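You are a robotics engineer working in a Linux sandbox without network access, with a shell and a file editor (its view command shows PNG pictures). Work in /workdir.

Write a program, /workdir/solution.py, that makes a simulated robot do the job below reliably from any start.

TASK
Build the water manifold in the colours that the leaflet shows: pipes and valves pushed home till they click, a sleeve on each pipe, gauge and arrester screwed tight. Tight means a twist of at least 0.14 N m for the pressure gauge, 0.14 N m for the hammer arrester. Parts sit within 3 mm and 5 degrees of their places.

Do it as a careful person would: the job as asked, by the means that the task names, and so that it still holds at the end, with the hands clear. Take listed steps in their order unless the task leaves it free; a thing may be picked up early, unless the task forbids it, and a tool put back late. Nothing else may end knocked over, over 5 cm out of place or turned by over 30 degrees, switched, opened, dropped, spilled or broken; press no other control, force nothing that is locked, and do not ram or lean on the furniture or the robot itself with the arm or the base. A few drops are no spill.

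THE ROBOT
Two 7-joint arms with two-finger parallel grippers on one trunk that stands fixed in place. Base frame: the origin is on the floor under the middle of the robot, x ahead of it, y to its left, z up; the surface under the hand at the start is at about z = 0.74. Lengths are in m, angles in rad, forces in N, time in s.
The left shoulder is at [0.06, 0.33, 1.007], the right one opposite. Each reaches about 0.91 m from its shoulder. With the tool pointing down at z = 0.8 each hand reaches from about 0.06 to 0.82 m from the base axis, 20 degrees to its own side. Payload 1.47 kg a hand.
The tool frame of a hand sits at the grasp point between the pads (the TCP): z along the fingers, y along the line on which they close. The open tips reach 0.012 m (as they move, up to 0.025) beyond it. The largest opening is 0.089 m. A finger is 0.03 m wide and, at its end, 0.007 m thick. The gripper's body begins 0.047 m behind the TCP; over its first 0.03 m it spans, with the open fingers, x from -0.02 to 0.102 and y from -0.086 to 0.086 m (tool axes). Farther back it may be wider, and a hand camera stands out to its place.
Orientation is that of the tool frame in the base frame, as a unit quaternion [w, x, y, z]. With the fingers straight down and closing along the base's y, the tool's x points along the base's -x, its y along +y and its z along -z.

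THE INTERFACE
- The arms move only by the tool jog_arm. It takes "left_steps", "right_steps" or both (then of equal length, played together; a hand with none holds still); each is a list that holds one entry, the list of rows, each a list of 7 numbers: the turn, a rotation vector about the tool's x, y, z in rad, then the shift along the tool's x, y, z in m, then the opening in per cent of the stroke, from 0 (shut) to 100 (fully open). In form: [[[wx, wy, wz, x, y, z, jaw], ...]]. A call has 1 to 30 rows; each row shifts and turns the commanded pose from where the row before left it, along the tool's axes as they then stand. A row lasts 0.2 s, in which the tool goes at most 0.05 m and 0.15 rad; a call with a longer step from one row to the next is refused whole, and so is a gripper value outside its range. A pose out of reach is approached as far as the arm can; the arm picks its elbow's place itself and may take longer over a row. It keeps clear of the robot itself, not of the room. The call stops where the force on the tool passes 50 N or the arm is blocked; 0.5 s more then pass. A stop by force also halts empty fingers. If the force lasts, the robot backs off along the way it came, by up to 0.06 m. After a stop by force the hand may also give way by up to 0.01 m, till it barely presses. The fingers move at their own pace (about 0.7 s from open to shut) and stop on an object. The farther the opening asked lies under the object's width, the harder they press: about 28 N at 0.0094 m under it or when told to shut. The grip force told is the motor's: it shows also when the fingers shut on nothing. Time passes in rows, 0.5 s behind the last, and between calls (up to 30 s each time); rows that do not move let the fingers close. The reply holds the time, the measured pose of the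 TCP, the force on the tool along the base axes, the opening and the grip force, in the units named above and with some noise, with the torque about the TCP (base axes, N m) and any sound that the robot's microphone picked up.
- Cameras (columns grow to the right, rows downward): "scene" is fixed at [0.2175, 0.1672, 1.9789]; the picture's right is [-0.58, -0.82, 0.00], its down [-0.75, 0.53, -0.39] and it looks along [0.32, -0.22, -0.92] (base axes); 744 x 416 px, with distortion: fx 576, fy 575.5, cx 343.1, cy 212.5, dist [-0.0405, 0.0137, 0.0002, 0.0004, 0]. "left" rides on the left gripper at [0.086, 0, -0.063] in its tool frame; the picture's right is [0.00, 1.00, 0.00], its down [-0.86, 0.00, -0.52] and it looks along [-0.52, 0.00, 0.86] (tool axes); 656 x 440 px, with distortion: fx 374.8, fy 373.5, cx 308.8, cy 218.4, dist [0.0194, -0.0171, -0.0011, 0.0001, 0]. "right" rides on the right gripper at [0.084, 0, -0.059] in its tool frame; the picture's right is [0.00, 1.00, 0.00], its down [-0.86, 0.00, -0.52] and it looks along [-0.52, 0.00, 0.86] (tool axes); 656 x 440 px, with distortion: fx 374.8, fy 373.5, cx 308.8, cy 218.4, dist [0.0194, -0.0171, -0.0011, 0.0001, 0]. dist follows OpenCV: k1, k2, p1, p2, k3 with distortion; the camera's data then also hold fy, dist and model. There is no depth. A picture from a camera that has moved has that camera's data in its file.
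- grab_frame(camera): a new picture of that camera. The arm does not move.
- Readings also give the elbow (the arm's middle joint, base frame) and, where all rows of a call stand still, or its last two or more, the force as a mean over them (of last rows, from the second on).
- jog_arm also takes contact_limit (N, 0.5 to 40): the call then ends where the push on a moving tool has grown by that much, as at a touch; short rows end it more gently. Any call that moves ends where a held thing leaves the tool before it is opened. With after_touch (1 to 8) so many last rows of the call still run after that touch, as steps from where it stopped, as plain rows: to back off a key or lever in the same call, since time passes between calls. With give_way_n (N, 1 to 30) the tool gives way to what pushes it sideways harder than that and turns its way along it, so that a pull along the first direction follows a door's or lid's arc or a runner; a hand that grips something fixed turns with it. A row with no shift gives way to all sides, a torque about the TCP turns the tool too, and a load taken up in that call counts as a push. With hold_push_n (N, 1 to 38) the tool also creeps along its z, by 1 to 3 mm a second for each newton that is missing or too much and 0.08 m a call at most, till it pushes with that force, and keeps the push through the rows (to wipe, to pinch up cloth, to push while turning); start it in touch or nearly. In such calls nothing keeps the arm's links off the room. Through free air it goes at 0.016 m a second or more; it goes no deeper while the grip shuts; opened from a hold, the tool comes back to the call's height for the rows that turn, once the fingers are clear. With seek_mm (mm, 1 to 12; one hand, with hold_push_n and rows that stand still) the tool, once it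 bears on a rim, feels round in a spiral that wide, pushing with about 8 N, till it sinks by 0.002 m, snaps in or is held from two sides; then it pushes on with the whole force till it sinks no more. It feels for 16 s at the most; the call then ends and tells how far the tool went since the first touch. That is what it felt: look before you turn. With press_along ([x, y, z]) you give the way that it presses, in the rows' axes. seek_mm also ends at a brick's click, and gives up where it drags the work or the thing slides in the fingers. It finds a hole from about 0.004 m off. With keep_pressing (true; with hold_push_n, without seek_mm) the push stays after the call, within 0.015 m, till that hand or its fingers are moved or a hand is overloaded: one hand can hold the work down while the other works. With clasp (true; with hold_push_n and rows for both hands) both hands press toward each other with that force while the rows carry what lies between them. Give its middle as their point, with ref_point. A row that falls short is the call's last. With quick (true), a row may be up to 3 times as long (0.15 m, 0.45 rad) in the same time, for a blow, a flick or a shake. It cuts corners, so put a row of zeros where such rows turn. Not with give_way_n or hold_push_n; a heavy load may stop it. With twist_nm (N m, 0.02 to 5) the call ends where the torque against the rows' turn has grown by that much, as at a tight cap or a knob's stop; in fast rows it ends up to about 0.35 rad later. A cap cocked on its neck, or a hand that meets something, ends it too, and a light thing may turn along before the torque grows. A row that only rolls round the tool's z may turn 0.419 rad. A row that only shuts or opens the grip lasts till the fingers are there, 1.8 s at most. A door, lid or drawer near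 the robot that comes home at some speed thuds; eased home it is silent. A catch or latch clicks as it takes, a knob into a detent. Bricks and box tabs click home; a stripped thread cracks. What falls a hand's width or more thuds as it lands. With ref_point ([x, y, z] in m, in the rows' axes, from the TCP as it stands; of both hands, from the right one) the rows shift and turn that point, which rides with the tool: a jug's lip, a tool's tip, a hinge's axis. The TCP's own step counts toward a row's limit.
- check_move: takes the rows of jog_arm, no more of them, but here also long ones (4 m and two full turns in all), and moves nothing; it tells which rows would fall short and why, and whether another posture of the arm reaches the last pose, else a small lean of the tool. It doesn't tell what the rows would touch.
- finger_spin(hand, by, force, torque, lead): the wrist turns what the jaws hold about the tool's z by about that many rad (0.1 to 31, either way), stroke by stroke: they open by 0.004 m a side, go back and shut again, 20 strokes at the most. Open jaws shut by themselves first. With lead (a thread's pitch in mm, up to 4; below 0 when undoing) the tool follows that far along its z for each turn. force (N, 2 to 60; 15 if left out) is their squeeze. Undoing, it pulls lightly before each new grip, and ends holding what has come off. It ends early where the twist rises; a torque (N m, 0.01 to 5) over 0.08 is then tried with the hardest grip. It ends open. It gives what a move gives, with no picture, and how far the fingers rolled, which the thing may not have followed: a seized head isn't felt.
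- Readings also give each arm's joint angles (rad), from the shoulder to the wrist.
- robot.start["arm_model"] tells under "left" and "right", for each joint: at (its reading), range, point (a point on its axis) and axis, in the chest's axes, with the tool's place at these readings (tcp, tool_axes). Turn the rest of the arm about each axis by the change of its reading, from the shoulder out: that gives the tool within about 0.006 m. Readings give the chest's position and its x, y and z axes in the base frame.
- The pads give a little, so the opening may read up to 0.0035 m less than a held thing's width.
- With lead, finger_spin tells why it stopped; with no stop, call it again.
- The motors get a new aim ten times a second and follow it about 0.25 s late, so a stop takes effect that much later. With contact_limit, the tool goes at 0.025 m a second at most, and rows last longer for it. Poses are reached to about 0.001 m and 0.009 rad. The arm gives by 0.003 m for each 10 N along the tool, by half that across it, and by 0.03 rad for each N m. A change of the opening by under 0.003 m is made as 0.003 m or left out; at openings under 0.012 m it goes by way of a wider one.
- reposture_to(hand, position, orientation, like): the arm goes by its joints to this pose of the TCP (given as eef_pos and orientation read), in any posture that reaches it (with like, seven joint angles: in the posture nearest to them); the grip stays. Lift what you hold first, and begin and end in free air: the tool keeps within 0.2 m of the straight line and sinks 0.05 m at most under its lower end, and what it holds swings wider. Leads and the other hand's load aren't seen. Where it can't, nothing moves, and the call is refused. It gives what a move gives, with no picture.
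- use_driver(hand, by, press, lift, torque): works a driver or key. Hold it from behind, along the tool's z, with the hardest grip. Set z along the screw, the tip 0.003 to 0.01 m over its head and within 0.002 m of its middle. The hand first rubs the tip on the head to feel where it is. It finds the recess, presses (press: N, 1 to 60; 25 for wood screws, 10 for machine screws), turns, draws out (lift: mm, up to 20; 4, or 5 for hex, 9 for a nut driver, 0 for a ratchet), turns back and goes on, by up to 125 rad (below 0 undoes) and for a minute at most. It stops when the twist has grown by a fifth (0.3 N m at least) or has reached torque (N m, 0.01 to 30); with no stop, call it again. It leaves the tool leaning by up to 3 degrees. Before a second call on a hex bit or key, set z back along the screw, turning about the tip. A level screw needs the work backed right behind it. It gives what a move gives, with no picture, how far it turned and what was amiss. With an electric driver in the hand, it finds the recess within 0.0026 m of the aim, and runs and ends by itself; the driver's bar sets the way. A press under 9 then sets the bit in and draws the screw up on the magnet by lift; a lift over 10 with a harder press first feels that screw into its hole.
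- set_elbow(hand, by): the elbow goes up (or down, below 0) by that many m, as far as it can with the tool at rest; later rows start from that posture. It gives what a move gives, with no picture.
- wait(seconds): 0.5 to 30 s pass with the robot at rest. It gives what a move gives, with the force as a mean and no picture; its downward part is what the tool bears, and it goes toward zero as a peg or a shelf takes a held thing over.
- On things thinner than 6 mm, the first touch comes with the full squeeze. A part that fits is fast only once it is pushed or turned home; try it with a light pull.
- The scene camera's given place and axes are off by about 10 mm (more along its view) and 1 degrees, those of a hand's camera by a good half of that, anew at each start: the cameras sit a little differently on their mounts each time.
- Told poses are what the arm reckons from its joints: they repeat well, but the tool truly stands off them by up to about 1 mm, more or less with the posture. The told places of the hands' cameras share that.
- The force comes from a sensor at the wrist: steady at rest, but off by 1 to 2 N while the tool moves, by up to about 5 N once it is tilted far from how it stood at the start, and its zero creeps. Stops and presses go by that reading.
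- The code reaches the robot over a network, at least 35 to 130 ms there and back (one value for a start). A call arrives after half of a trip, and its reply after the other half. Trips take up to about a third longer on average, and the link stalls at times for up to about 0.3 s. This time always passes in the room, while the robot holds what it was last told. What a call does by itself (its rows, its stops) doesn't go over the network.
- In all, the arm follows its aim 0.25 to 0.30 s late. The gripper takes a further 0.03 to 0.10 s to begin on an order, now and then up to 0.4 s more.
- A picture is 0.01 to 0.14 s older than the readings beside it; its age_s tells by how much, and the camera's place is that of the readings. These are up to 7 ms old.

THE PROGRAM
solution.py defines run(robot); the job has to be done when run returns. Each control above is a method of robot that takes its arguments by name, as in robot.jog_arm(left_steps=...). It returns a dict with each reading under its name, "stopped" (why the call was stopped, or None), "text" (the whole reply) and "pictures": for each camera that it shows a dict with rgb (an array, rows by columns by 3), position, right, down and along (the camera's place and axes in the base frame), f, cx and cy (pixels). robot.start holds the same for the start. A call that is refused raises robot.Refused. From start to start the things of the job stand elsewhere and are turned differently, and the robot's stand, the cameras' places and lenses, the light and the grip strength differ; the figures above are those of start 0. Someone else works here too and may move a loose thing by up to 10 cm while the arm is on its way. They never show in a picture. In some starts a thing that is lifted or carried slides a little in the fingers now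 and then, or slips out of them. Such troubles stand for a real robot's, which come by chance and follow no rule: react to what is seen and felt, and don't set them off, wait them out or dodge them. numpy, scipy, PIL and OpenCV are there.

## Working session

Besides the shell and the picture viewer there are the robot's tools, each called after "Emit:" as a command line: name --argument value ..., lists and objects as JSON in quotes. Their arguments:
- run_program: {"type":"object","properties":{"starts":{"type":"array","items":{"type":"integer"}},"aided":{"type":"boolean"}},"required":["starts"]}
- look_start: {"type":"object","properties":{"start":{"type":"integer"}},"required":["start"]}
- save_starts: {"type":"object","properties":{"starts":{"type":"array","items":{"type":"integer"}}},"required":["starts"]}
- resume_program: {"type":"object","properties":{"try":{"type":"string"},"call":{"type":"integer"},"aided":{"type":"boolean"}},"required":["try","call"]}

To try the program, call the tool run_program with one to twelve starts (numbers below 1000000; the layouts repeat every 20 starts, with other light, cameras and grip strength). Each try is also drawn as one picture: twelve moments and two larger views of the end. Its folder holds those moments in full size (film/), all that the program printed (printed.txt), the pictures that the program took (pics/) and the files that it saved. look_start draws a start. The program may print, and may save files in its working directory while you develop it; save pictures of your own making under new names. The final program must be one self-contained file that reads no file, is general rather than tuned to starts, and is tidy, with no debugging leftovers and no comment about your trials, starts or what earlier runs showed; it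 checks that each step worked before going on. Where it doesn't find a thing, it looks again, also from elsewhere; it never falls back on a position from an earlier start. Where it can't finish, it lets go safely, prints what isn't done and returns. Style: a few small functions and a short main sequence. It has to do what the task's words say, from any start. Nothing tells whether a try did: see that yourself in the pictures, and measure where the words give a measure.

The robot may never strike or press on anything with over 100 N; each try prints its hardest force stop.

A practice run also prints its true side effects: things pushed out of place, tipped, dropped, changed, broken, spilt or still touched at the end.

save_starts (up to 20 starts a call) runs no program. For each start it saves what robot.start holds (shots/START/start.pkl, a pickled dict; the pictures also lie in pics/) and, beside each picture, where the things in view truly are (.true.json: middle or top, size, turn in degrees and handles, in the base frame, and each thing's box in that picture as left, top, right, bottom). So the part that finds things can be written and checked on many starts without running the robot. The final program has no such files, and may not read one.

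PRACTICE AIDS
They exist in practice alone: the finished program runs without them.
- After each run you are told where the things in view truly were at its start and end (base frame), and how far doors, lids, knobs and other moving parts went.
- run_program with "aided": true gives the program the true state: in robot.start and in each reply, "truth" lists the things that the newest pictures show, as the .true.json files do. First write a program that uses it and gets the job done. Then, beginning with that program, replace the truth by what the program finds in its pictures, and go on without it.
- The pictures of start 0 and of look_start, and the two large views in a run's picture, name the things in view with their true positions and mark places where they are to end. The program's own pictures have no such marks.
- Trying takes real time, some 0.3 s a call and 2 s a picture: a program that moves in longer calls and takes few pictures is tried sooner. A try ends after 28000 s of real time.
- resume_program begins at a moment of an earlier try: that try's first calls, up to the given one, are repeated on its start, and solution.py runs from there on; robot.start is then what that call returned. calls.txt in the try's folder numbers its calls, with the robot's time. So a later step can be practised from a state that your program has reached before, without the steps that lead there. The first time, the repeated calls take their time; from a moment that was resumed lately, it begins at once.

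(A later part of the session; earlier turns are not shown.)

```bash
cd /workdir; cat src/f_fit.py src/g_things.py src/h_room.py
```

```text
# ---------------------------------------------------------------- fitting shapes to pictures

DICE = np.random.default_rng(0)


def nudged(poses, steps):
    """Poses shifted and turned about their own origins, along the base axes."""
    result = frame(turn=steps[..., 3:]) @ poses
    result[..., :3, 3] = poses[..., :3, 3] + steps[..., :3]
    return result


def support(shape, poses, pictures, count=400):
    """For each pose: the pixels that agree with the pictures less those that don't, and all that show it."""
    rows, materials = shape.skin
    some = np.flatnonzero((materials != MATERIALS.index("any")) & shape.shown.any(0))
    stride = max(1, len(some) / count)
    some = some[np.int32(np.arange(0, len(some) - 0.5, stride))]
    points, normals, shown = rows[some, :3], rows[some, 3:6], shape.shown[:, some] * stride
    placed, (gain, seen) = carry(poses, points), np.zeros((2, len(poses)))
    for picture in pictures:
        near = np.flatnonzero(np.all(np.abs(picture.project(poses[:, :3, 3])[0] - picture.lens[:2, 2]) < 520, axis=1))
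        eyes = ((picture.camera[:3, 3] - poses[near, None, :3, 3]) @ poses[near, :3, :3])[:, 0]
        pixels, depths = picture.project(placed[near])
        v, u = picture.index(pixels)
        facing = np.maximum(0, eyes @ normals.T - (points * normals).sum(1)) * (depths < picture.depth[v, u] + 0.003)
        areas = shown[np.argmax(eyes @ shape.SIGHTS.T, axis=1)] * facing * 0.14 / np.maximum(depths, 0.03) ** 3
        gain[near] += (areas * picture.evidence[materials[some], v, u]).sum(1) / 100
        seen[near] += areas.sum(1)
    return gain, seen


def search(shape, poses, pictures, play):
    """The best pose near any of those given; the rows of `play` are the likely shifts and turns."""
    poses = poses[np.argsort(-support(shape, poses, pictures, 120)[0])]
    for keep, scale in ((24, 1), (12, 0.7), (6, 0.5), (3, 0.3), (2, 0.2), (1, 0.1)):
        poses = poses[:keep]
        steps = DICE.normal(size=(len(poses), 240 // max(len(poses), 2), 6)) @ play * scale
        steps[:, 0] = 0
        tried = nudged(poses[:, None], steps)
        gains = support(shape, tried.reshape(-1, 4, 4), pictures)[0].reshape(tried.shape[:2])
        poses = tried[np.arange(len(poses)), gains.argmax(1)][np.argsort(-gains.max(1))]
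    return poses[0]


def edge_offsets(shape, pose, picture, span):
    """Points of the outline, their normals in the picture, how far along these (px) an edge shows, and how clearly."""
    points, ways, materials = shape.outline((np.linalg.inv(pose) @ picture.camera)[:3, 3])
    pixels, depths = picture.project(carry(pose, points))
    run = picture.project(carry(pose, points + 1e-4 * ways))[0] - pixels
    normals = unit(run[:, ::-1] * (1, -1))
    reach = np.clip(span * picture.lens[0, 0] / np.median(depths), 1.2, 12)
    steps = np.arange(-np.ceil(reach) - 3, np.ceil(reach) + 3.1, 0.5)
    lines = np.float32(pixels[:, None] + steps[:, None] * normals[:, None])
    colours = cv2.remap(np.float32(picture.rgb), lines, None, cv2.INTER_LINEAR) / picture.arm.bench_colour
    change = np.linalg.norm(colours[:, 4:] - colours[:, :-4], axis=2)
    v, u = picture.index(lines)
    own = picture.evidence[materials[:, None], v, u]
    fits = 0.6 + 0.004 * np.maximum(own[:, 8:], own[:, :-8])
    before, peak, after = change[:, 1:-3], change[:, 2:-2], change[:, 3:-1]
    worth = (peak > before) * (peak >= after) * np.sqrt(peak) * fits * np.exp(-(steps[4:-4] / reach) ** 2)
    best = np.arange(len(points)), worth.argmax(1)
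    offsets = steps[4:-4][best[1]] + 0.25 * ((after - before) / np.maximum(2 * peak - before - after, 1e-6))[best]
    free = (depths < picture.depth[v, u][:, np.abs(steps) <= 3].min(1) + 0.004) & (worth[best] > 0.1)
    clarity = np.minimum(worth[best] / 0.5, 1) ** 2 * np.linalg.norm(run, axis=1) * depths / 0.0375
    return points, normals, offsets, clarity * free


def polish(shape, pose, pictures, play, spans=(0.003, 0.002, 0.001, 0.001)):
    """Moves the pose, as far as `play` lets it, till the shape's outline lies on the pictures' edges."""
    step = np.zeros(6)
    for span in spans:
        now = nudged(pose, step @ play)
        probes = nudged(pose, (step + 0.01 * np.eye(6)) @ play)
        rates, offsets, weights = [], [], []
        for picture in pictures:
            points, normals, offset, clarity = edge_offsets(shape, now, picture, span)
            moved = picture.project(carry(probes, points))[0] - picture.project(carry(now, points))[0]
            rates, offsets, weights = rates + [100 * (moved * normals).sum(2).T], offsets + [offset], weights + [clarity]
        rates, offsets, weights = np.vstack(rates), np.concatenate(offsets), np.concatenate(weights)
        change = np.zeros(6)
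        for scale in (400 * span, 0.8, 0.5):
            weighted = rates.T * weights * 0.2 / (1 + ((offsets - rates @ change) / (0.3 + scale)) ** 2)
            change = np.linalg.solve(weighted @ rates + np.eye(6), weighted @ offsets - step)
        step += change
    return nudged(pose, step @ play)


def agreement(shape, pose, poses, pictures):
    """For poses near `pose`: the share of the outline that runs along edges of the pictures."""
    total, length = np.zeros(len(poses)), 0.5
    for picture in pictures:
        points, ways, _ = shape.outline((np.linalg.inv(pose) @ picture.camera)[:3, 3])
        pixels, depths = picture.project(carry(pose, points))
        free = depths < picture.depth[picture.index(pixels)] + 0.004
        run = (picture.project(carry(pose, points + 1e-4 * ways))[0] - pixels)[free] @ (1, 1j)
        slopes = picture.slopes[picture.index(picture.project(carry(poses, points[free]))[0])]
        total -= (slopes @ (np.conj(run) ** 2 / (np.abs(run) + 1e-9))).real
        length += np.abs(run).sum()
    return total / length


def settle(shape, pose, pictures, play):
    """The pose within the play whose outline the pictures bear out best, and how well they do."""
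    steps = np.zeros((1, 6))
    for scale, count in ((1.3, 1500), (0.4, 500), (0.15, 300)):
        steps = np.vstack([steps, DICE.choice(steps, count) + scale * DICE.normal(size=(count, 6)) * play.any(1)])
        worth = agreement(shape, pose, nudged(pose, steps @ play), pictures) - 0.015 * (steps ** 2).sum(1)
        steps = steps[np.argsort(-worth)[:8]]
    pose = polish(shape, nudged(pose, steps[0] @ play), pictures, 0.5 * play, spans=(0.0007, 0.0005))
    return pose, agreement(shape, pose, pose[None], pictures)[0]


# ---------------------------------------------------------------- things on the bench

CELL, CORNER, CELLS = 0.0015, np.array([0.15, -0.81]), (700, 1080)
SLIDING = np.diag([0.004, 0.004, 0, 0, 0, 0.12])
OVER = frame(turn=(np.pi, 0, 0))
LOOSE = np.diag([0.004, 0.004, 0.004, 0.2, 0.2, 0.2])


def cells(points):
    index = np.int32(np.clip((points[..., :2] - CORNER) / CELL + 0.5, 0, np.subtract(CELLS, 1)))
    return index[..., 0], index[..., 1]


def on_bench(points):
    return (points[..., 0] > 0.28) & (points[..., 0] < 1.02) & (np.abs(points[..., 1]) < 0.66)


@cache
def shape_of(kind, colour):
    return KINDS[kind][0](colour)


class Thing:
    """A thing of the job and its pose, as far as that is known."""

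    def __init__(self, kind, colour=None, pose=None):
        self.kind, self.colour, self.shape = kind, colour, shape_of(kind, colour)
        self.key = MATERIALS.index(colour or KINDS[kind][1])
        self.rests = np.array([frame(turn=(tilt * RAD, 0, 0)) @ frame(turn=roll * RAD * UP) for tilt, roll in KINDS[kind][2]])
        self.pose, self.drawn = pose, None
        self.home, self.socket, self.needs, self.fitted = None, None, None, False

    def __str__(self):
        return f"{self.colour or ''} {self.kind}".strip()

    def is_due(self):
        """Whether the part that has to be there before it is fitted."""
        return self.socket is not None and (self.needs is None or self.needs.fitted)

    @property
    def top(self):
        """The point of its upper side over its middle."""
        back = np.linalg.inv(self.pose)
        return self.pose[:3, 3] + UP * (1 - min(prism.entry(back[:3, 2], -back[:3, 2]) for prism in self.shape.prisms))

    def patches(self):
        """The heights of its upper side, piece by piece, as windows of the bench's grid."""
        if self.drawn is None or self.drawn[0] is not self.pose:
            back, patches = np.linalg.inv(self.pose), []
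            for prism in self.shape.prisms:
                rows, columns = cells(carry(self.pose, np.vstack([prism.low, prism.high])))
                window = np.s_[rows.min():rows.max() + 1, columns.min():columns.max() + 1]
                sky = np.dstack([np.mgrid[window].transpose(1, 2, 0) * CELL + CORNER, 2 + 0 * np.mgrid[window][0]])
                patches.append((window, 2 - prism.entry(carry(back, sky), -back[:3, 2])))
            self.drawn = self.pose, patches
        return self.drawn[1]

    def match(self, pictures):
        """How well the pictures bear out its pose, from -1 to 1; 0 where they don't show it."""
        gain, seen = support(self.shape, self.pose[None], pictures)
        return gain[0] / (seen[0] + 0.1 * self.shape.shown[:, self.shape.skin[1] == self.key].sum(1).mean())

    def check_cap(self, pictures, margin):
        """Turns a valve's pose end over end where the pictures show its cap at the other end."""
        if self.kind == "valve":
            gain, seen = support(cap_shape(self.colour), np.array([self.pose, self.pose @ OVER]), pictures)
            if gain[1] - gain[0] > margin * (seen.sum() + 40):
                self.pose = self.pose @ OVER

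    def refine(self, pose, pictures, play):
        """Takes on the best pose near the one given; tells how well the edges and colours bear it out."""
        self.pose = search(self.shape, pose[None], pictures, play)
        showing = [picture for picture in pictures if self.match([picture]) > 0.05]
        if showing:
            self.pose = polish(self.shape, self.pose, showing, play)
            self.check_cap(showing, 0.0)
        colours = self.match(pictures)
        return (agreement(self.shape, self.pose, self.pose[None], pictures)[0] + colours / 2) * (colours > 0.15)


def relief(things):
    """A map of heights over the bench."""
    heights = np.full(CELLS, TABLE, np.float32)
    for thing in things:
        for window, patch in thing.patches() if thing.pose is not None else ():
            heights[window] = np.maximum(heights[window], patch)
    return heights


def guesses(thing, pictures, floor, tumble, count=6000):
    """Poses on the floor that put the thing's telling material where some picture shows that material."""
    sightings = []
    for picture in pictures:
        v, u = np.nonzero((picture.evidence[thing.key] > 50) & (picture.depth > 0.13))
        spots = picture.on_plane(np.column_stack([u, v]), TABLE + 0.02)
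        sightings += [np.hstack([spots, picture.camera[:3, 3] - spots])[on_bench(spots)]]
    spots, ways = np.split(DICE.choice(np.vstack([*sightings, np.ones(6)]), count), 2, axis=1)
    yaws = DICE.uniform(-1, 1, count) * (0.5 if thing.kind == "leaflet" else np.pi)
    poses = frame(turn=along(2, yaws)) @ DICE.choice(thing.rests, count) @ frame(turn=DICE.normal(0, tumble, (count, 3)))
    skin, materials = thing.shape.skin
    marks = carry(poses, DICE.choice(skin[materials == thing.key, :3], (count, 1)))[:, 0]
    lowest = carry(poses, thing.shape.corners[::3])[..., 2].min(1)
    level = TABLE + (DICE.uniform(0, 0.07, count) if tumble else DICE.choice([0, 0, 0.012, 0.03], count))
    sunk = 0.022 * (thing.kind == "pipe") * (level > TABLE + 0.02) * (poses[:, 2, 2] > 0.999)
    poses[:, :3, 3] = spots - marks + ways * ((level - sunk - lowest + marks[:, 2] - spots[:, 2]) / ways[:, 2])[:, None]
    if tumble:
        points = carry(poses, skin[::len(skin) // 60, :3])
        borne = np.abs((points[..., 2] - floor[cells(points)]).min(1)) < 0.008
    else:
        borne = np.abs(floor[cells(poses[:, :3, 3])] - level) < 0.002
    return poses[borne & on_bench(poses[:, :3, 3])]


def locate(thing, pictures, others):
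    """Finds the thing among what the others don't account for; its pose is None where that fails."""
    def best_of(poses, play):
        if not len(poses):
            return 0, np.eye(4)
        return thing.refine(search(thing.shape, poses, pictures, play), pictures, play), thing.pose

    def distances(poses, pose):
        return np.linalg.norm(poses[:, :3, 3] - pose[:3, 3], axis=1)

    for picture, other in itertools.product(pictures, others):
        picture.account_for(other)
    floor = relief([other for other in others if other.kind in ("board", "rack")])
    resting = guesses(thing, pictures, floor, 0)
    resting = np.vstack([resting, [seat(thing, FITS[thing.kind][2])]]) if thing.is_due() else resting
    small = thing.kind in FITS
    poses, finds = np.vstack([resting, guesses(thing, pictures, floor, 0.5)]) if small else resting, [(0.55, None)]
    while len(finds) < 6 and finds[-1][0] < 0.85:
        likeness, pose = best_of(poses, LOOSE if small else 3 * SLIDING)
        level = best_of(resting[distances(resting, pose) < 0.025], SLIDING) if small else best_of(pose[None], SLIDING)
        finds.append(level if level[0] > likeness - 0.08 else (likeness, pose))
        poses = poses[distances(poses, pose) > 0.04]
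    thing.pose = max(finds, key=lambda find: find[0])[1]
    if thing.pose is not None and not small:
        thing.pose = settle(thing.shape, thing.pose, pictures, np.diag([0.006, 0.006, 0, 0, 0, 0.02]))[0]


# ---------------------------------------------------------------- room for the hand

# Balls that cover the hand (x, y, z, radius) and points on the fingers (x, outward, behind the tip).
PALM = np.array([*[(x, y, -55, 13) for x in (-12, 12) for y in (-40, -20, 0, 20, 40)], (0, -30, -80, 32), (0, 30, -80, 32),
                 (0, -15, -112, 46), (0, 15, -112, 46), (0, 0, -155, 50), (0, 0, -200, 50), (0, 0, -250, 55),
                 (90, 0, -78, 32), (60, 0, -115, 22)]) / 1000
FINGERS = np.array([(x, side * out, back, 1) for side in (1, -1) for x in (-15, -7.5, 0, 7.5, 15) for out, back in
                    ((0.01, 0), (7.5, 0), (7.5, 7), (0.01, 14), (14, 14), (14, 27), (24, 40), (45, 55), (45, 70))]) / 1000
SLANT, BENT = 1.4, 0.5


def hand_balls(tools, openings, widths):
    """The hand at many poses; the finger tips are taken as far out as they get when they close to the widths."""
    balls = np.tile(np.vstack([FINGERS, PALM]), (len(tools), 1, 1))
    balls[:, :len(FINGERS), 1] += np.sign(FINGERS[:, 1]) * np.reshape(openings, (-1, 1)) / 2
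    balls[:, :len(FINGERS), 2] = finger_reach(np.reshape(widths, (-1, 1))) - FINGERS[:, 2]
    balls[..., :3] = carry(tools, balls[..., :3])
    return balls


def forearm_balls(arm, joints):
    points = arm.chain.forward(joints)[1]
    centres = points[:, 5:6] + np.array([[0], [0.25], [0.5], [0.75]]) * (points[:, 3:4] - points[:, 5:6])
    return np.dstack([centres, np.full(centres.shape[:2], 0.072)])


class Room:
    """The free room over the bench, from maps of the greatest height within growing distances."""
    REACHES = np.array([0, 1, 2, 3, 4, 6, 8, 11, 15, 20, 26, 34, 44, 56, 66])

    def __init__(self, things, clutter=0.0):
        heights, layers = np.maximum(relief(things), np.float32(TABLE + clutter)), []
        heights[heights < TABLE + 1e-4] = 0
        for reach in range(self.REACHES[-1] + 1):
            layers += [heights] * (reach in self.REACHES)
            heights = cv2.dilate(heights, cv2.getStructuringElement((cv2.MORPH_CROSS, cv2.MORPH_RECT)[reach % 2], (3, 3)))
        self.layers, self.inner = np.dstack(layers), np.float32([0, *(self.REACHES[:-1] + 0.5) * CELL])

    def distance(self, points):
        """How far points are from the things; below 0 inside them."""
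        above = np.float32(points[..., 2:3]) - self.layers[cells(points)]
        outside = np.sqrt((np.maximum(0, above) ** 2 + self.inner ** 2).min(-1))
        return np.minimum(outside, self.REACHES[-1] * CELL) + np.minimum(0, above[..., 0])

    def slack(self, arm, balls, berth=0.0):
        """How far each set of balls stays from the things, the wall, the arm's own foot and the other arm at rest."""
        foot = np.linalg.norm(np.maximum(balls[..., :3] - arm.chain.points[1], (-9, -9, 0)), axis=-1) - 0.08
        other = np.maximum(arm.side * balls[..., 1] + 0.36, balls[..., 0] - 0.52) - berth
        return (np.min([self.distance(balls), 1.05 - balls[..., 0], foot, other], axis=0) - balls[..., 3]).min(-1)

    def leeway(self, arm, joints):
        """The slack of the whole arm with what it holds, in many postures; the bench is given a wider berth."""
        tools = arm.chain.forward(joints)[0]
        balls = [hand_balls(tools, arm.opening if arm.held else STROKE, 0.02), forearm_balls(arm, joints)]
        if arm.held:
            skin = arm.held.shape.skin[0]
            points = carry(tools @ np.linalg.inv(arm.grip), skin[::len(skin) // 80, :3])
            balls.append(np.dstack([points, np.zeros(points.shape[:2])]))
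        balls = np.hstack(balls)
        return np.minimum(self.slack(arm, balls), ((balls[..., 2] - balls[..., 3]).min(1) - TABLE) / 4)

    def rate(self, arm, tools, openings, widths, headroom=0.0):
        """For each pose of the tool: how awkward it is (infinite if it can't be taken and left), and the posture."""
        costs, joints = np.full(len(tools), np.inf), np.zeros((len(tools), 7))
        wrists = tools[:, :3, 3] - 0.25 * tools[:, :3, 2]
        some = np.flatnonzero((tools[:, 2, 2] < -0.3) & (np.linalg.norm(wrists - arm.chain.points[0], axis=1) < 0.75))
        balls = hand_balls(tools[some], *(np.broadcast_to(size, len(tools))[some] for size in (openings, widths)))
        slack = np.where((balls[..., 2] - balls[..., 3]).min(1) > TABLE, self.slack(arm, balls, 0.05), -1)
        some, slack = some[slack > 0], slack[slack > 0]
        if len(some):
            joints[some], strain = arm.chain.solve(tools[some])
            slack = np.minimum(slack, self.slack(arm, forearm_balls(arm, joints[some])))
            above = arm.chain.lift(raised(tools[some], headroom), max(0.06 - headroom, 0), SLANT)
            lifted, reached = arm.chain.follow(above, joints[some], rounds=12)
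            possible = reached & (lifted[:, 3] > BENT) & (slack > 0)
            costs[some] = np.where(possible, strain + 2.5 * np.exp(-np.abs(slack) / 0.004), np.inf)
        return costs, joints

    def spots(self):
        """The freest place in each of several strips across the front of the bench."""
        x, y = np.mgrid[0.36:0.66:0.01, -0.415:0.42:0.01]
        grid = np.dstack([x, y, 0 * x + TABLE]).transpose(1, 0, 2).reshape(7, -1, 3)
        free = self.distance(grid)
        worth = np.minimum(free, 0.08) - 0.15 * np.abs(grid[..., 0] - 0.43) - 0.1 * np.abs(grid - grid.mean(1)[:, None])[..., 1]
        best = np.arange(len(grid)), worth.argmax(1)
        return grid[best][free[best] > 0.03]


def overhead(arm, room, tool, joints, least):
    """The lowest pose over the tool's where the hand is free, and its posture; straight over it where the arm reaches."""
    heights = least + np.arange(0, 0.2, 0.01)
    tools = np.vstack([arm.chain.lift(tool, heights, slant) for slant in (0, SLANT)])
    postures, reached = arm.chain.follow(tools, np.tile(joints, (len(tools), 1)))
    best = np.argmax(np.where(reached & (postures[:, 3] > BENT), np.minimum(room.leeway(arm, postures), 0.014), -1))
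    return tools[best], postures[best]


def rise(arm, room, least=0.0):
    arm.move(overhead(arm, room, arm.pose, arm.joints, least)[0], 0.015)


def find_way(arm, room, goal):
    """Postures that lead to the goal on a short way that keeps clear of everything."""
    lifts, stops = np.array([0.04, 0.08, 0.14, 0.22]), [goal, arm.joints, arm.rest]
    for posture in (goal, arm.joints, (goal + arm.joints) / 2):
        tools = arm.chain.lift(arm.chain.forward(posture[None])[0], lifts, SLANT / 2)
        stops += [*arm.chain.follow(tools, np.tile(posture, (len(lifts), 1)))[0]]
    costs, leeways = np.linalg.norm(np.array(stops)[:, None] - stops, axis=2) + 0.15, {}
    while True:
        onward, way = dijkstra(costs, indices=0, return_predecessors=True)[1], [1]
        while way[-1]:
            way.append(onward[way[-1]])
        if leeways.keys() >= set(itertools.pairwise(way)):
            break
        for a, b in set(itertools.pairwise(way)) - leeways.keys():
            leeways[a, b] = room.leeway(arm, between(stops[a], stops[b], 0.02))
            costs[b, a] += 0.02 * np.exp((0.018 - leeways[a, b]) / 0.004).sum()
    needed = min(0.006, room.leeway(arm, arm.joints[None])[0] - 0.001)
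    if min(leeways[leg].min() for leg in itertools.pairwise(way)) < needed:
        raise Setback("there is no free way")
    return [stops[stop] for stop in way]


def travel(arm, room, goal):
    for leg in itertools.pairwise(find_way(arm, room, goal)):
        for posture in between(*leg, 1.2):
            arm.repose(posture)


def hover(arm, room, tool, joints, least):
    travel(arm, room, overhead(arm, room, tool, joints, least)[1])
```

```bash
cd /workdir; cat src/i_plan.py src/j_skills.py
```

```text
# ---------------------------------------------------------------- choosing grasps and moves

# Where along its axis a part may be taken (mm): the best place standing, the best lying, and others.
HEIGHTS = {"pipe": (20, 0, -20), "sleeve": (0, 0), "valve": (12, 0, 27), "gauge": (0, 0, -20),
           "arrester": (32, 5, -12, -42)}
LEANS = np.array([0, 10, -10, 20, -20, 30, -30, 45, -45, 60, -60]) * RAD
RELEASE = 0.01

Grasps = namedtuple("Grasps", "grip width opening cost style")
Move = namedtuple("Move", "cost arm grip width opening pick put place final")


def standing(thing, pose):
    return pose[2, 2] > 0.97 or (thing.kind == "sleeve" and pose[2, 2] < -0.97)


def spans(thing, grips, margin):
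    """Where, along the closing line, the part begins and ends between the pads; and how far it reaches back."""
    points = carry(np.linalg.inv(grips), thing.shape.skin[0][::3, :3])
    inside = (np.abs(points[..., 0]) < 0.015 + margin) & (points[..., 2] < 0.024 + margin)
    return (np.where(inside, points[..., 1], 1).min(1), np.where(inside, points[..., 1], -1).max(1),
            np.where(np.abs(points[..., 0]) < 0.025, points[..., 2], 0).min(1))


def grasps(thing, pose):
    """Ways to close the fingers, on a level line, across the part's axis."""
    heights, on_end = np.array(HEIGHTS[thing.kind]) / 1000, abs(pose[2, 2]) > 0.97
    round_ = on_end and thing.kind != "valve"
    offsets = np.arange(0, 360, 15) if round_ else (0, 20, -20, 90, 160, 180, 200, 270) if on_end else (0, 180, 90, 270)
    yaw, lean, height, depth = (grid.ravel() for grid in np.meshgrid(
        np.array(offsets) * RAD, LEANS, np.unique(heights), (0.016,) if standing(thing, pose) else (0.016, 0.023)))
    pads = carry(pose, along(2, height))
    tools = leaning(heading(pose[:3, 0 if on_end else 2]) + yaw, lean, pads) @ frame(along(2, -depth))
    floor = carry(pose, thing.shape.corners)[:, 2].min()
    lift = np.maximum(0, max(floor, TABLE) + 0.0018 - (tools[:, 2, 3] - 0.0246 * np.cos(lean) - 0.015 * np.abs(np.sin(lean))))
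    grips = np.linalg.inv(pose) @ raised(tools, lift)
    (low, high, back), (firm_low, firm_high, _) = spans(thing, grips, 0.002), spans(thing, grips, -0.001)
    grips, widths = grips @ frame(along(1, (low + high) / 2)), high - low
    grips = grips @ frame(along(2, 0.0246 - finger_reach(np.clip(widths, 0, STROKE))))
    best = heights[0] * np.sign(pose[2, 2]) if standing(thing, pose) else heights[1]
    costs = 12 * np.abs(height - best) + 40 * (depth - 0.016) + 15 * lift + 0.4 * lean ** 2
    styles = np.unique(np.column_stack([yaw * (not round_), lean, height, depth]), axis=0, return_inverse=True)[1].ravel()
    endwise = np.abs(grips[:, 2, 1]) > 0.5
    costs += endwise * (0.5 + 2 * np.abs(lean))
    keep = (back > -0.04) & (widths > 0) & (widths < np.minimum(firm_high - firm_low + 0.004, 0.073)) & ~(endwise & (height != 0))
    return Grasps(np.tile(grips[keep], (2, 1, 1)), np.tile(widths[keep], 2), np.add.outer((0.016, 0.007), widths[keep]).ravel(),
                  np.add.outer((0, 0.8), costs[keep]).ravel(), np.tile(styles[keep], 2))


class Planner:
    """Finds the moves that bring one part from where it is into its socket."""

    def __init__(self, arms, thing, room, whim=0.0):
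        self.arms, self.thing, self.room, self.whim = arms, thing, room, whim

    def picks(self, pose):
        """For each arm, the best grasp of each style that it can take, and the postures for them."""
        options = grasps(self.thing, pose)
        for arm in self.arms:
            costs, joints = self.room.rate(arm, pose @ options.grip, options.opening, options.width)
            costs += options.cost + self.whim * DICE.random(len(costs))
            order = np.argsort(costs)[:np.isfinite(costs).sum()]
            best = order[np.unique(options.style[order], return_index=True)[1]]
            yield arm, Grasps(*(column[best] for column in options._replace(cost=costs))), joints[best]

    def ease_of_taking(self, pose):
        return min(options.cost.min(initial=np.inf) for _, options, _ in self.picks(pose))

    def put_aside(self, arm):
        """The best move that puts what the arm holds on the bench."""
        picks = [(arm, Grasps(arm.grip[None], *np.array([[arm.opening], [arm.opening], [0], [0]])), arm.joints[None])]
        move = min((self.best_move(picks, partial(places_for, spot), False) for spot in self.room.spots()
                    for places_for in (self.stood_at, self.laid_at)), key=lambda move: move.cost)
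        if np.isinf(move.cost):
            raise Setback("there is no place to put it")
        return move

    def best_move(self, picks, places_for, final):
        """The cheapest pair of a grasp and one of the places that `places_for` gives for it."""
        mouth, bottom, _ = FITS[self.thing.kind]
        best, headroom = Move(np.inf, *[None] * 8), 0.018 + (mouth - bottom) * final
        for arm, options, joints in picks:
            places, extra = places_for(options.grip)
            some = np.argsort(options.cost + extra)[:min(400 // places.shape[-3], np.isfinite(extra).sum())]
            if len(some):
                places = np.broadcast_to(places, (len(extra), *places.shape[-3:]))[some]
                widths = np.repeat(options.width[some], places.shape[1])
                tools = (places @ options.grip[some, None]).reshape(-1, 4, 4)
                costs, puts = self.room.rate(arm, tools, widths + RELEASE, widths, headroom)
                costs += np.repeat((options.cost + extra)[some], places.shape[1]) + self.whim * DICE.random(len(costs))
                places = places.reshape(-1, 4, 4)
                if not final:
                    costs[self.room.distance(carry(places, self.thing.shape.corners[::6])).min(1) < 0.012] = np.inf
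                k = costs.argmin()
                g = some[k * len(some) // len(places)]
                if costs[k] < best.cost:
                    best = Move(costs[k], arm, options.grip[g], options.width[g], options.opening[g], joints[g], puts[k],
                                places[k], final)
        return best

    def upright(self, place, grips, yaws):
        """The part standing at a place, turned by the yaws; how far the tool leans there."""
        flip = (grips[:, 2, 2] > 0) * (self.thing.kind == "sleeve")
        places = (place @ frame(turn=along(2, yaws))) @ frame(turn=along(0, np.pi * flip))[:, None]
        return places, np.arccos(np.clip(-(places[:, 0] @ grips)[:, 2, 2], -1, 1))

    def in_socket(self, grips):
        kind = self.thing.kind
        places, lean = self.upright(seat(self.thing, FITS[kind][1]), grips, np.arange(0, 1 if kind == "valve" else 360, 20) * RAD)
        extra = np.where(lean < (2 if kind in SCREWED else 47) * RAD, 2.5 * lean ** 2, np.inf)
        if kind == "valve":
            extra += np.where(np.abs(grips[:, 1, 1]) > 0.9, 0.25 * (grips[:, 0, 0] > 0), np.inf)
        return places, extra

    def stood_at(self, spot, grips):
        place = frame(spot - self.thing.shape.corners[:, 2].min() * UP)
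        places, lean = self.upright(place, grips, np.arange(0, 360, 30) * RAD)
        return places, np.where(lean < 68 * RAD, 0.3 * lean ** 2, np.inf)

    def laid_at(self, spot, grips):
        """The part lying at a spot with the fingers closing on a level line."""
        up = unit(grips[:, :3, 2] * (-1, -1, 0) + 1e-6 * grips[:, :3, 0] * (1, 1, 0))
        lying = frame(turn=turn_of(np.stack([np.broadcast_to(UP, up.shape), np.cross(up, UP), up], 1)))
        lying = raised(lying, -carry(lying, self.thing.shape.corners)[..., 2].min(1))
        return frame(spot, along(2, np.arange(0, 360, 45) * RAD)) @ lying[:, None], np.zeros(len(grips))

    def plan(self, pose, stops=2, may_fit=True):
        """The first move of the best way, with at most so many stops on the bench; its cost is that of the whole way."""
        picks = list(self.picks(pose))
        best = self.best_move(picks if may_fit else [], self.in_socket, True)
        for places_for, further in ((self.stood_at, 0), (self.laid_at, 1))[:stops]:
            if best.cost > 2.5 + 3 * further:
                moves = [self.best_move(picks, partial(places_for, spot), False) for spot in self.room.spots()]
                for move in sorted(moves, key=lambda move: move.cost):
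                    if move.cost + 1.5 < best.cost:
                        total = move.cost + 1.2 + self.plan(move.place, further).cost
                        best = move._replace(cost=total) if total < best.cost else best
        return best


def seat(thing, height):
    """The part's pose over its socket, with its middle so high over the bench."""
    place = thing.home.copy()
    place[:3, 3] = *thing.socket.pose[:2, 3], TABLE + height
    return place


# ---------------------------------------------------------------- handling one part

LIKELY = 0.42


def confirm(thing, picture, trust):
    """Checks that a part is where it is thought to be; tells by how much its pose had to be changed."""
    before = thing.pose
    ways_up = [before, before @ OVER] if thing.kind == "pipe" and before[2, 3] < TABLE + 0.05 else [before]
    play = np.diag([0.003, 0.003, 0, 0, 0, 0.05 * (abs(before[2, 2]) < 0.97)])
    pose, likeness = max((settle(thing.shape, pose, [picture], play) for pose in ways_up), key=lambda fit: fit[1])
    if likeness < LIKELY - trust:
        raise Setback("it is not where it was")
    thing.pose = pose if likeness > LIKELY else before
    thing.check_cap([picture], 0.7)
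    return np.abs(carry(thing.pose, thing.shape.corners) - carry(before, thing.shape.corners)).max()


def find_handle(valve, picture):
    """Sees in a picture from above which way the handle of a standing valve points; tells whether it shows."""
    pose, likeness = settle(handle_shape(valve.colour), valve.pose, [picture], np.diag([0, 0, 0, 0, 0, 0.2]))
    if likeness > LIKELY:
        valve.pose = pose
    return likeness > LIKELY


def measure_grip(arm, picture):
    """Sees how the part sits in the fingers, where it may have slid or swung; tells whether that could be made out."""
    thing, (x, y, z) = arm.held, picture.tool[:3, :3].T
    expected = picture.tool @ np.linalg.inv(arm.grip)
    lever = expected[:3, 3] - carry(picture.tool, along(2, [0.016]))[0]
    play = np.array([[*0.0015 * x, 0, 0, 0], [*0.0004 * y, 0, 0, 0], [*0.001 * z, 0, 0, 0],
                     [*0.01 * np.cross(y, lever), *0.01 * y], np.zeros(6), np.zeros(6)])
    firm = settle(thing.shape, expected, [picture], play)
    slid = settle(thing.shape, expected, [picture], play * np.array([[3], [1], [4], [6], [0], [0]]))
    pose, likeness = slid if slid[1] > firm[1] + 0.1 else firm
    thing.pose = pose if likeness > LIKELY else expected
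    arm.grip = np.linalg.inv(thing.pose) @ picture.tool
    picture.account_for(thing)
    return likeness > LIKELY


def take(thing, move, others, trust):
    """Looks at a part and grips it, unless it lies otherwise than the move was planned for."""
    arm = move.arm
    arm.set_jaw(STROKE)
    planned = thing.pose
    hover(arm, Room([*others, thing]), planned @ move.grip, move.pick, 0.06)
    if confirm(thing, arm.look(others), trust) > 0.006:
        return False
    arm.jaw = move.opening
    arm.move(thing.pose @ np.linalg.inv(planned) @ arm.aim, pause=4)
    if not arm.feel_down(thing.pose @ move.grip, slowly=0):
        raise Setback("the fingers met something")
    arm.set_jaw(0)
    if not move.width - 0.005 < arm.opening < move.width + 0.004:
        arm.set_jaw(move.opening)
        raise Setback("the fingers did not close on it")
    arm.held, arm.grip = thing, np.linalg.inv(thing.pose) @ arm.pose
    return True


def let_go(arm, others):
    thing, arm.held = arm.held, None
    thing.pose = arm.pose @ np.linalg.inv(arm.grip)
    arm.set_jaw(min(STROKE, arm.opening + RELEASE))
    rise(arm, Room([*others, thing]), 0.06)
    arm.set_jaw(STROKE)


def set_down(move, others):
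    """Puts the held part on the bench."""
    arm, thing, room = move.arm, move.arm.held, Room(others)
    rise(arm, room, 0.02)
    hover(arm, room, move.place @ arm.grip, move.put, 0.015)
    measure_grip(arm, arm.look(others))
    arm.feel_down(raised(move.place @ arm.grip, -0.012), slowly=0.018)
    let_go(arm, others)
    thing.pose = frame((*thing.pose[:2, 3], move.place[2, 3]), turn_of(move.place))


def sight_socket(arm, posture, room, others):
    """Looks at the held part and, past it, at its socket."""
    thing = arm.held
    tool = seat(thing, FITS[thing.kind][0]) @ arm.grip
    hover(arm, room, frame(-0.03 * unit(tool[:3, 0] * (1, 1, 0))) @ tool, posture, 0.015)
    picture = arm.look(others)
    made_out = measure_grip(arm, picture)
    pose, likeness = settle(thing.socket.shape, thing.socket.pose, [picture], np.diag([0.0012, 0.0012, 0, 0, 0, 0]))
    if likeness > LIKELY:
        thing.socket.pose = pose
    return made_out


def insert(move, others, trust):
    """Lowers the held part into its socket as far as it goes freely."""
    arm, thing, room = move.arm, move.arm.held, Room(others)
    mouth, bottom, _ = FITS[thing.kind]
    thing.home[:3, :3] = move.place[:3, :3]
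    rise(arm, room, 0.02)
    if not sight_socket(arm, move.put, room, others) and not trust:
        raise Setback("it sits badly in the fingers")
    tool = seat(thing, mouth) @ arm.grip
    inside = raised(tool, max(bottom - mouth, -0.008))
    hover(arm, room, tool, move.put, 0.012)
    arm.feel_down(inside)
    if arm.pose[2, 3] > inside[2, 3] + 0.0025:
        arm.seek_hole()
    if arm.pose[2, 3] > inside[2, 3] + 0.0025:
        raise Setback("it does not go into its socket")
    arm.feel_down(raised(arm.aim, min(0, tool[2, 3] + bottom - mouth - arm.aim[2, 3])), slowly=0)


def screw_tight(arm):
    """Turns the held part in, stroke by stroke; tells whether it got tight."""
    thing, arm.held = arm.held, None
    for _ in range(4):
        arm.call("finger_spin", hand=arm.hand, by=31, lead=1.41, torque=0.22)
        if "rose to the torque" in arm.told or "shut on nothing" in arm.told:
            break
    arm.aim, arm.jaw, arm.held = arm.pose, arm.opening, thing
    return "rose to the torque" in arm.told


def fit(move, others, trust):
    """Puts the held part into its socket and lets go. Pipes and valves then still have to be pressed home."""
    arm, thing = move.arm, move.arm.held
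    arm.told = ""
    if not is_lodged(thing) or abs(askew(thing)) > 30 * RAD:
        insert(move, others, trust)
    elif not arm.move(nudged(thing.pose, np.append([0] * 5, -askew(thing))) @ arm.grip, pause=2, contact_limit=8):
        raise Setback("it can't be turned")
    tight = thing.kind in SCREWED and screw_tight(arm)
    let_go(arm, others)
    thing.pose = seat(thing, FITS[thing.kind][2])
    if thing.kind not in SCREWED:
        confirm(thing, arm.look(others), trust)
    elif not tight:
        raise Setback("it did not get tight")
    thing.fitted = tight or "snap" in arm.told


def is_lodged(thing):
    """Whether a part stands in its socket, if perhaps not yet fast."""
    return thing.is_due() and standing(thing, thing.pose) and gap(thing.pose, seat(thing, FITS[thing.kind][2])) < 0.006


def askew(thing):
    """By how much a valve's handle is turned away from the front; other parts may be turned any way."""
    return heading((np.linalg.inv(thing.home) @ thing.pose)[:3, 0]) * (thing.kind == "valve")


def pressing(arms, room, points):
    """The cost, arm, tool's pose and posture with which the shut finger tips best stand on each of the points."""
    yaw, lean = (grid.ravel() for grid in np.meshgrid(np.arange(0, 360, 15) * RAD, np.array([0, 12, 24, -12]) * RAD))
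    tips = frame(np.column_stack([0.015 * np.sign(lean), 0 * lean, 0 * lean - finger_reach(0)]))
    tools, choices = [leaning(yaw, lean, point) @ tips for point in points], []
    for arm in arms:
        costs, postures = zip(*(room.rate(arm, poses, 0, 0) for poses in tools))
        costs = np.max(costs, axis=0) + 10 * np.abs(lean) + 0.3 * np.linalg.norm(postures[0] - arm.joints, axis=1)
        choices += [(costs.min(), arm, tools[0][costs.argmin()], postures[0][costs.argmin()])]
    return min(choices, key=lambda choice: choice[0])


def touch(arm, room, tool, posture):
    """Sets the shut finger tips on a part; gives the pose from which they came down."""
    hover(arm, room, tool, posture, 0.02)
    above, arm.told = arm.aim, ""
    arm.set_jaw(0)
    if arm.feel_down(raised(tool, -0.005)) or gap(arm.pose, tool) > 0.006:
        raise Setback("the fingers did not meet its top")
    return above


def press_home(arm, room, tool, posture):
    above = touch(arm, room, tool, posture)
    arm.bear_down(45)
    arm.move(above, 0.01)
    if "snap" not in arm.told:
        raise Setback("it did not click")


def draw_out(arm, room, tool, posture, shift):
    """Slides a part that can't be gripped over the bench, with the finger tips on top of it."""
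    touch(arm, room, tool, posture)
    arm.bear_down(6)
    arm.move(frame(shift) @ arm.aim, 0.004, contact_limit=20)
    rise(arm, room, 0.06)
```

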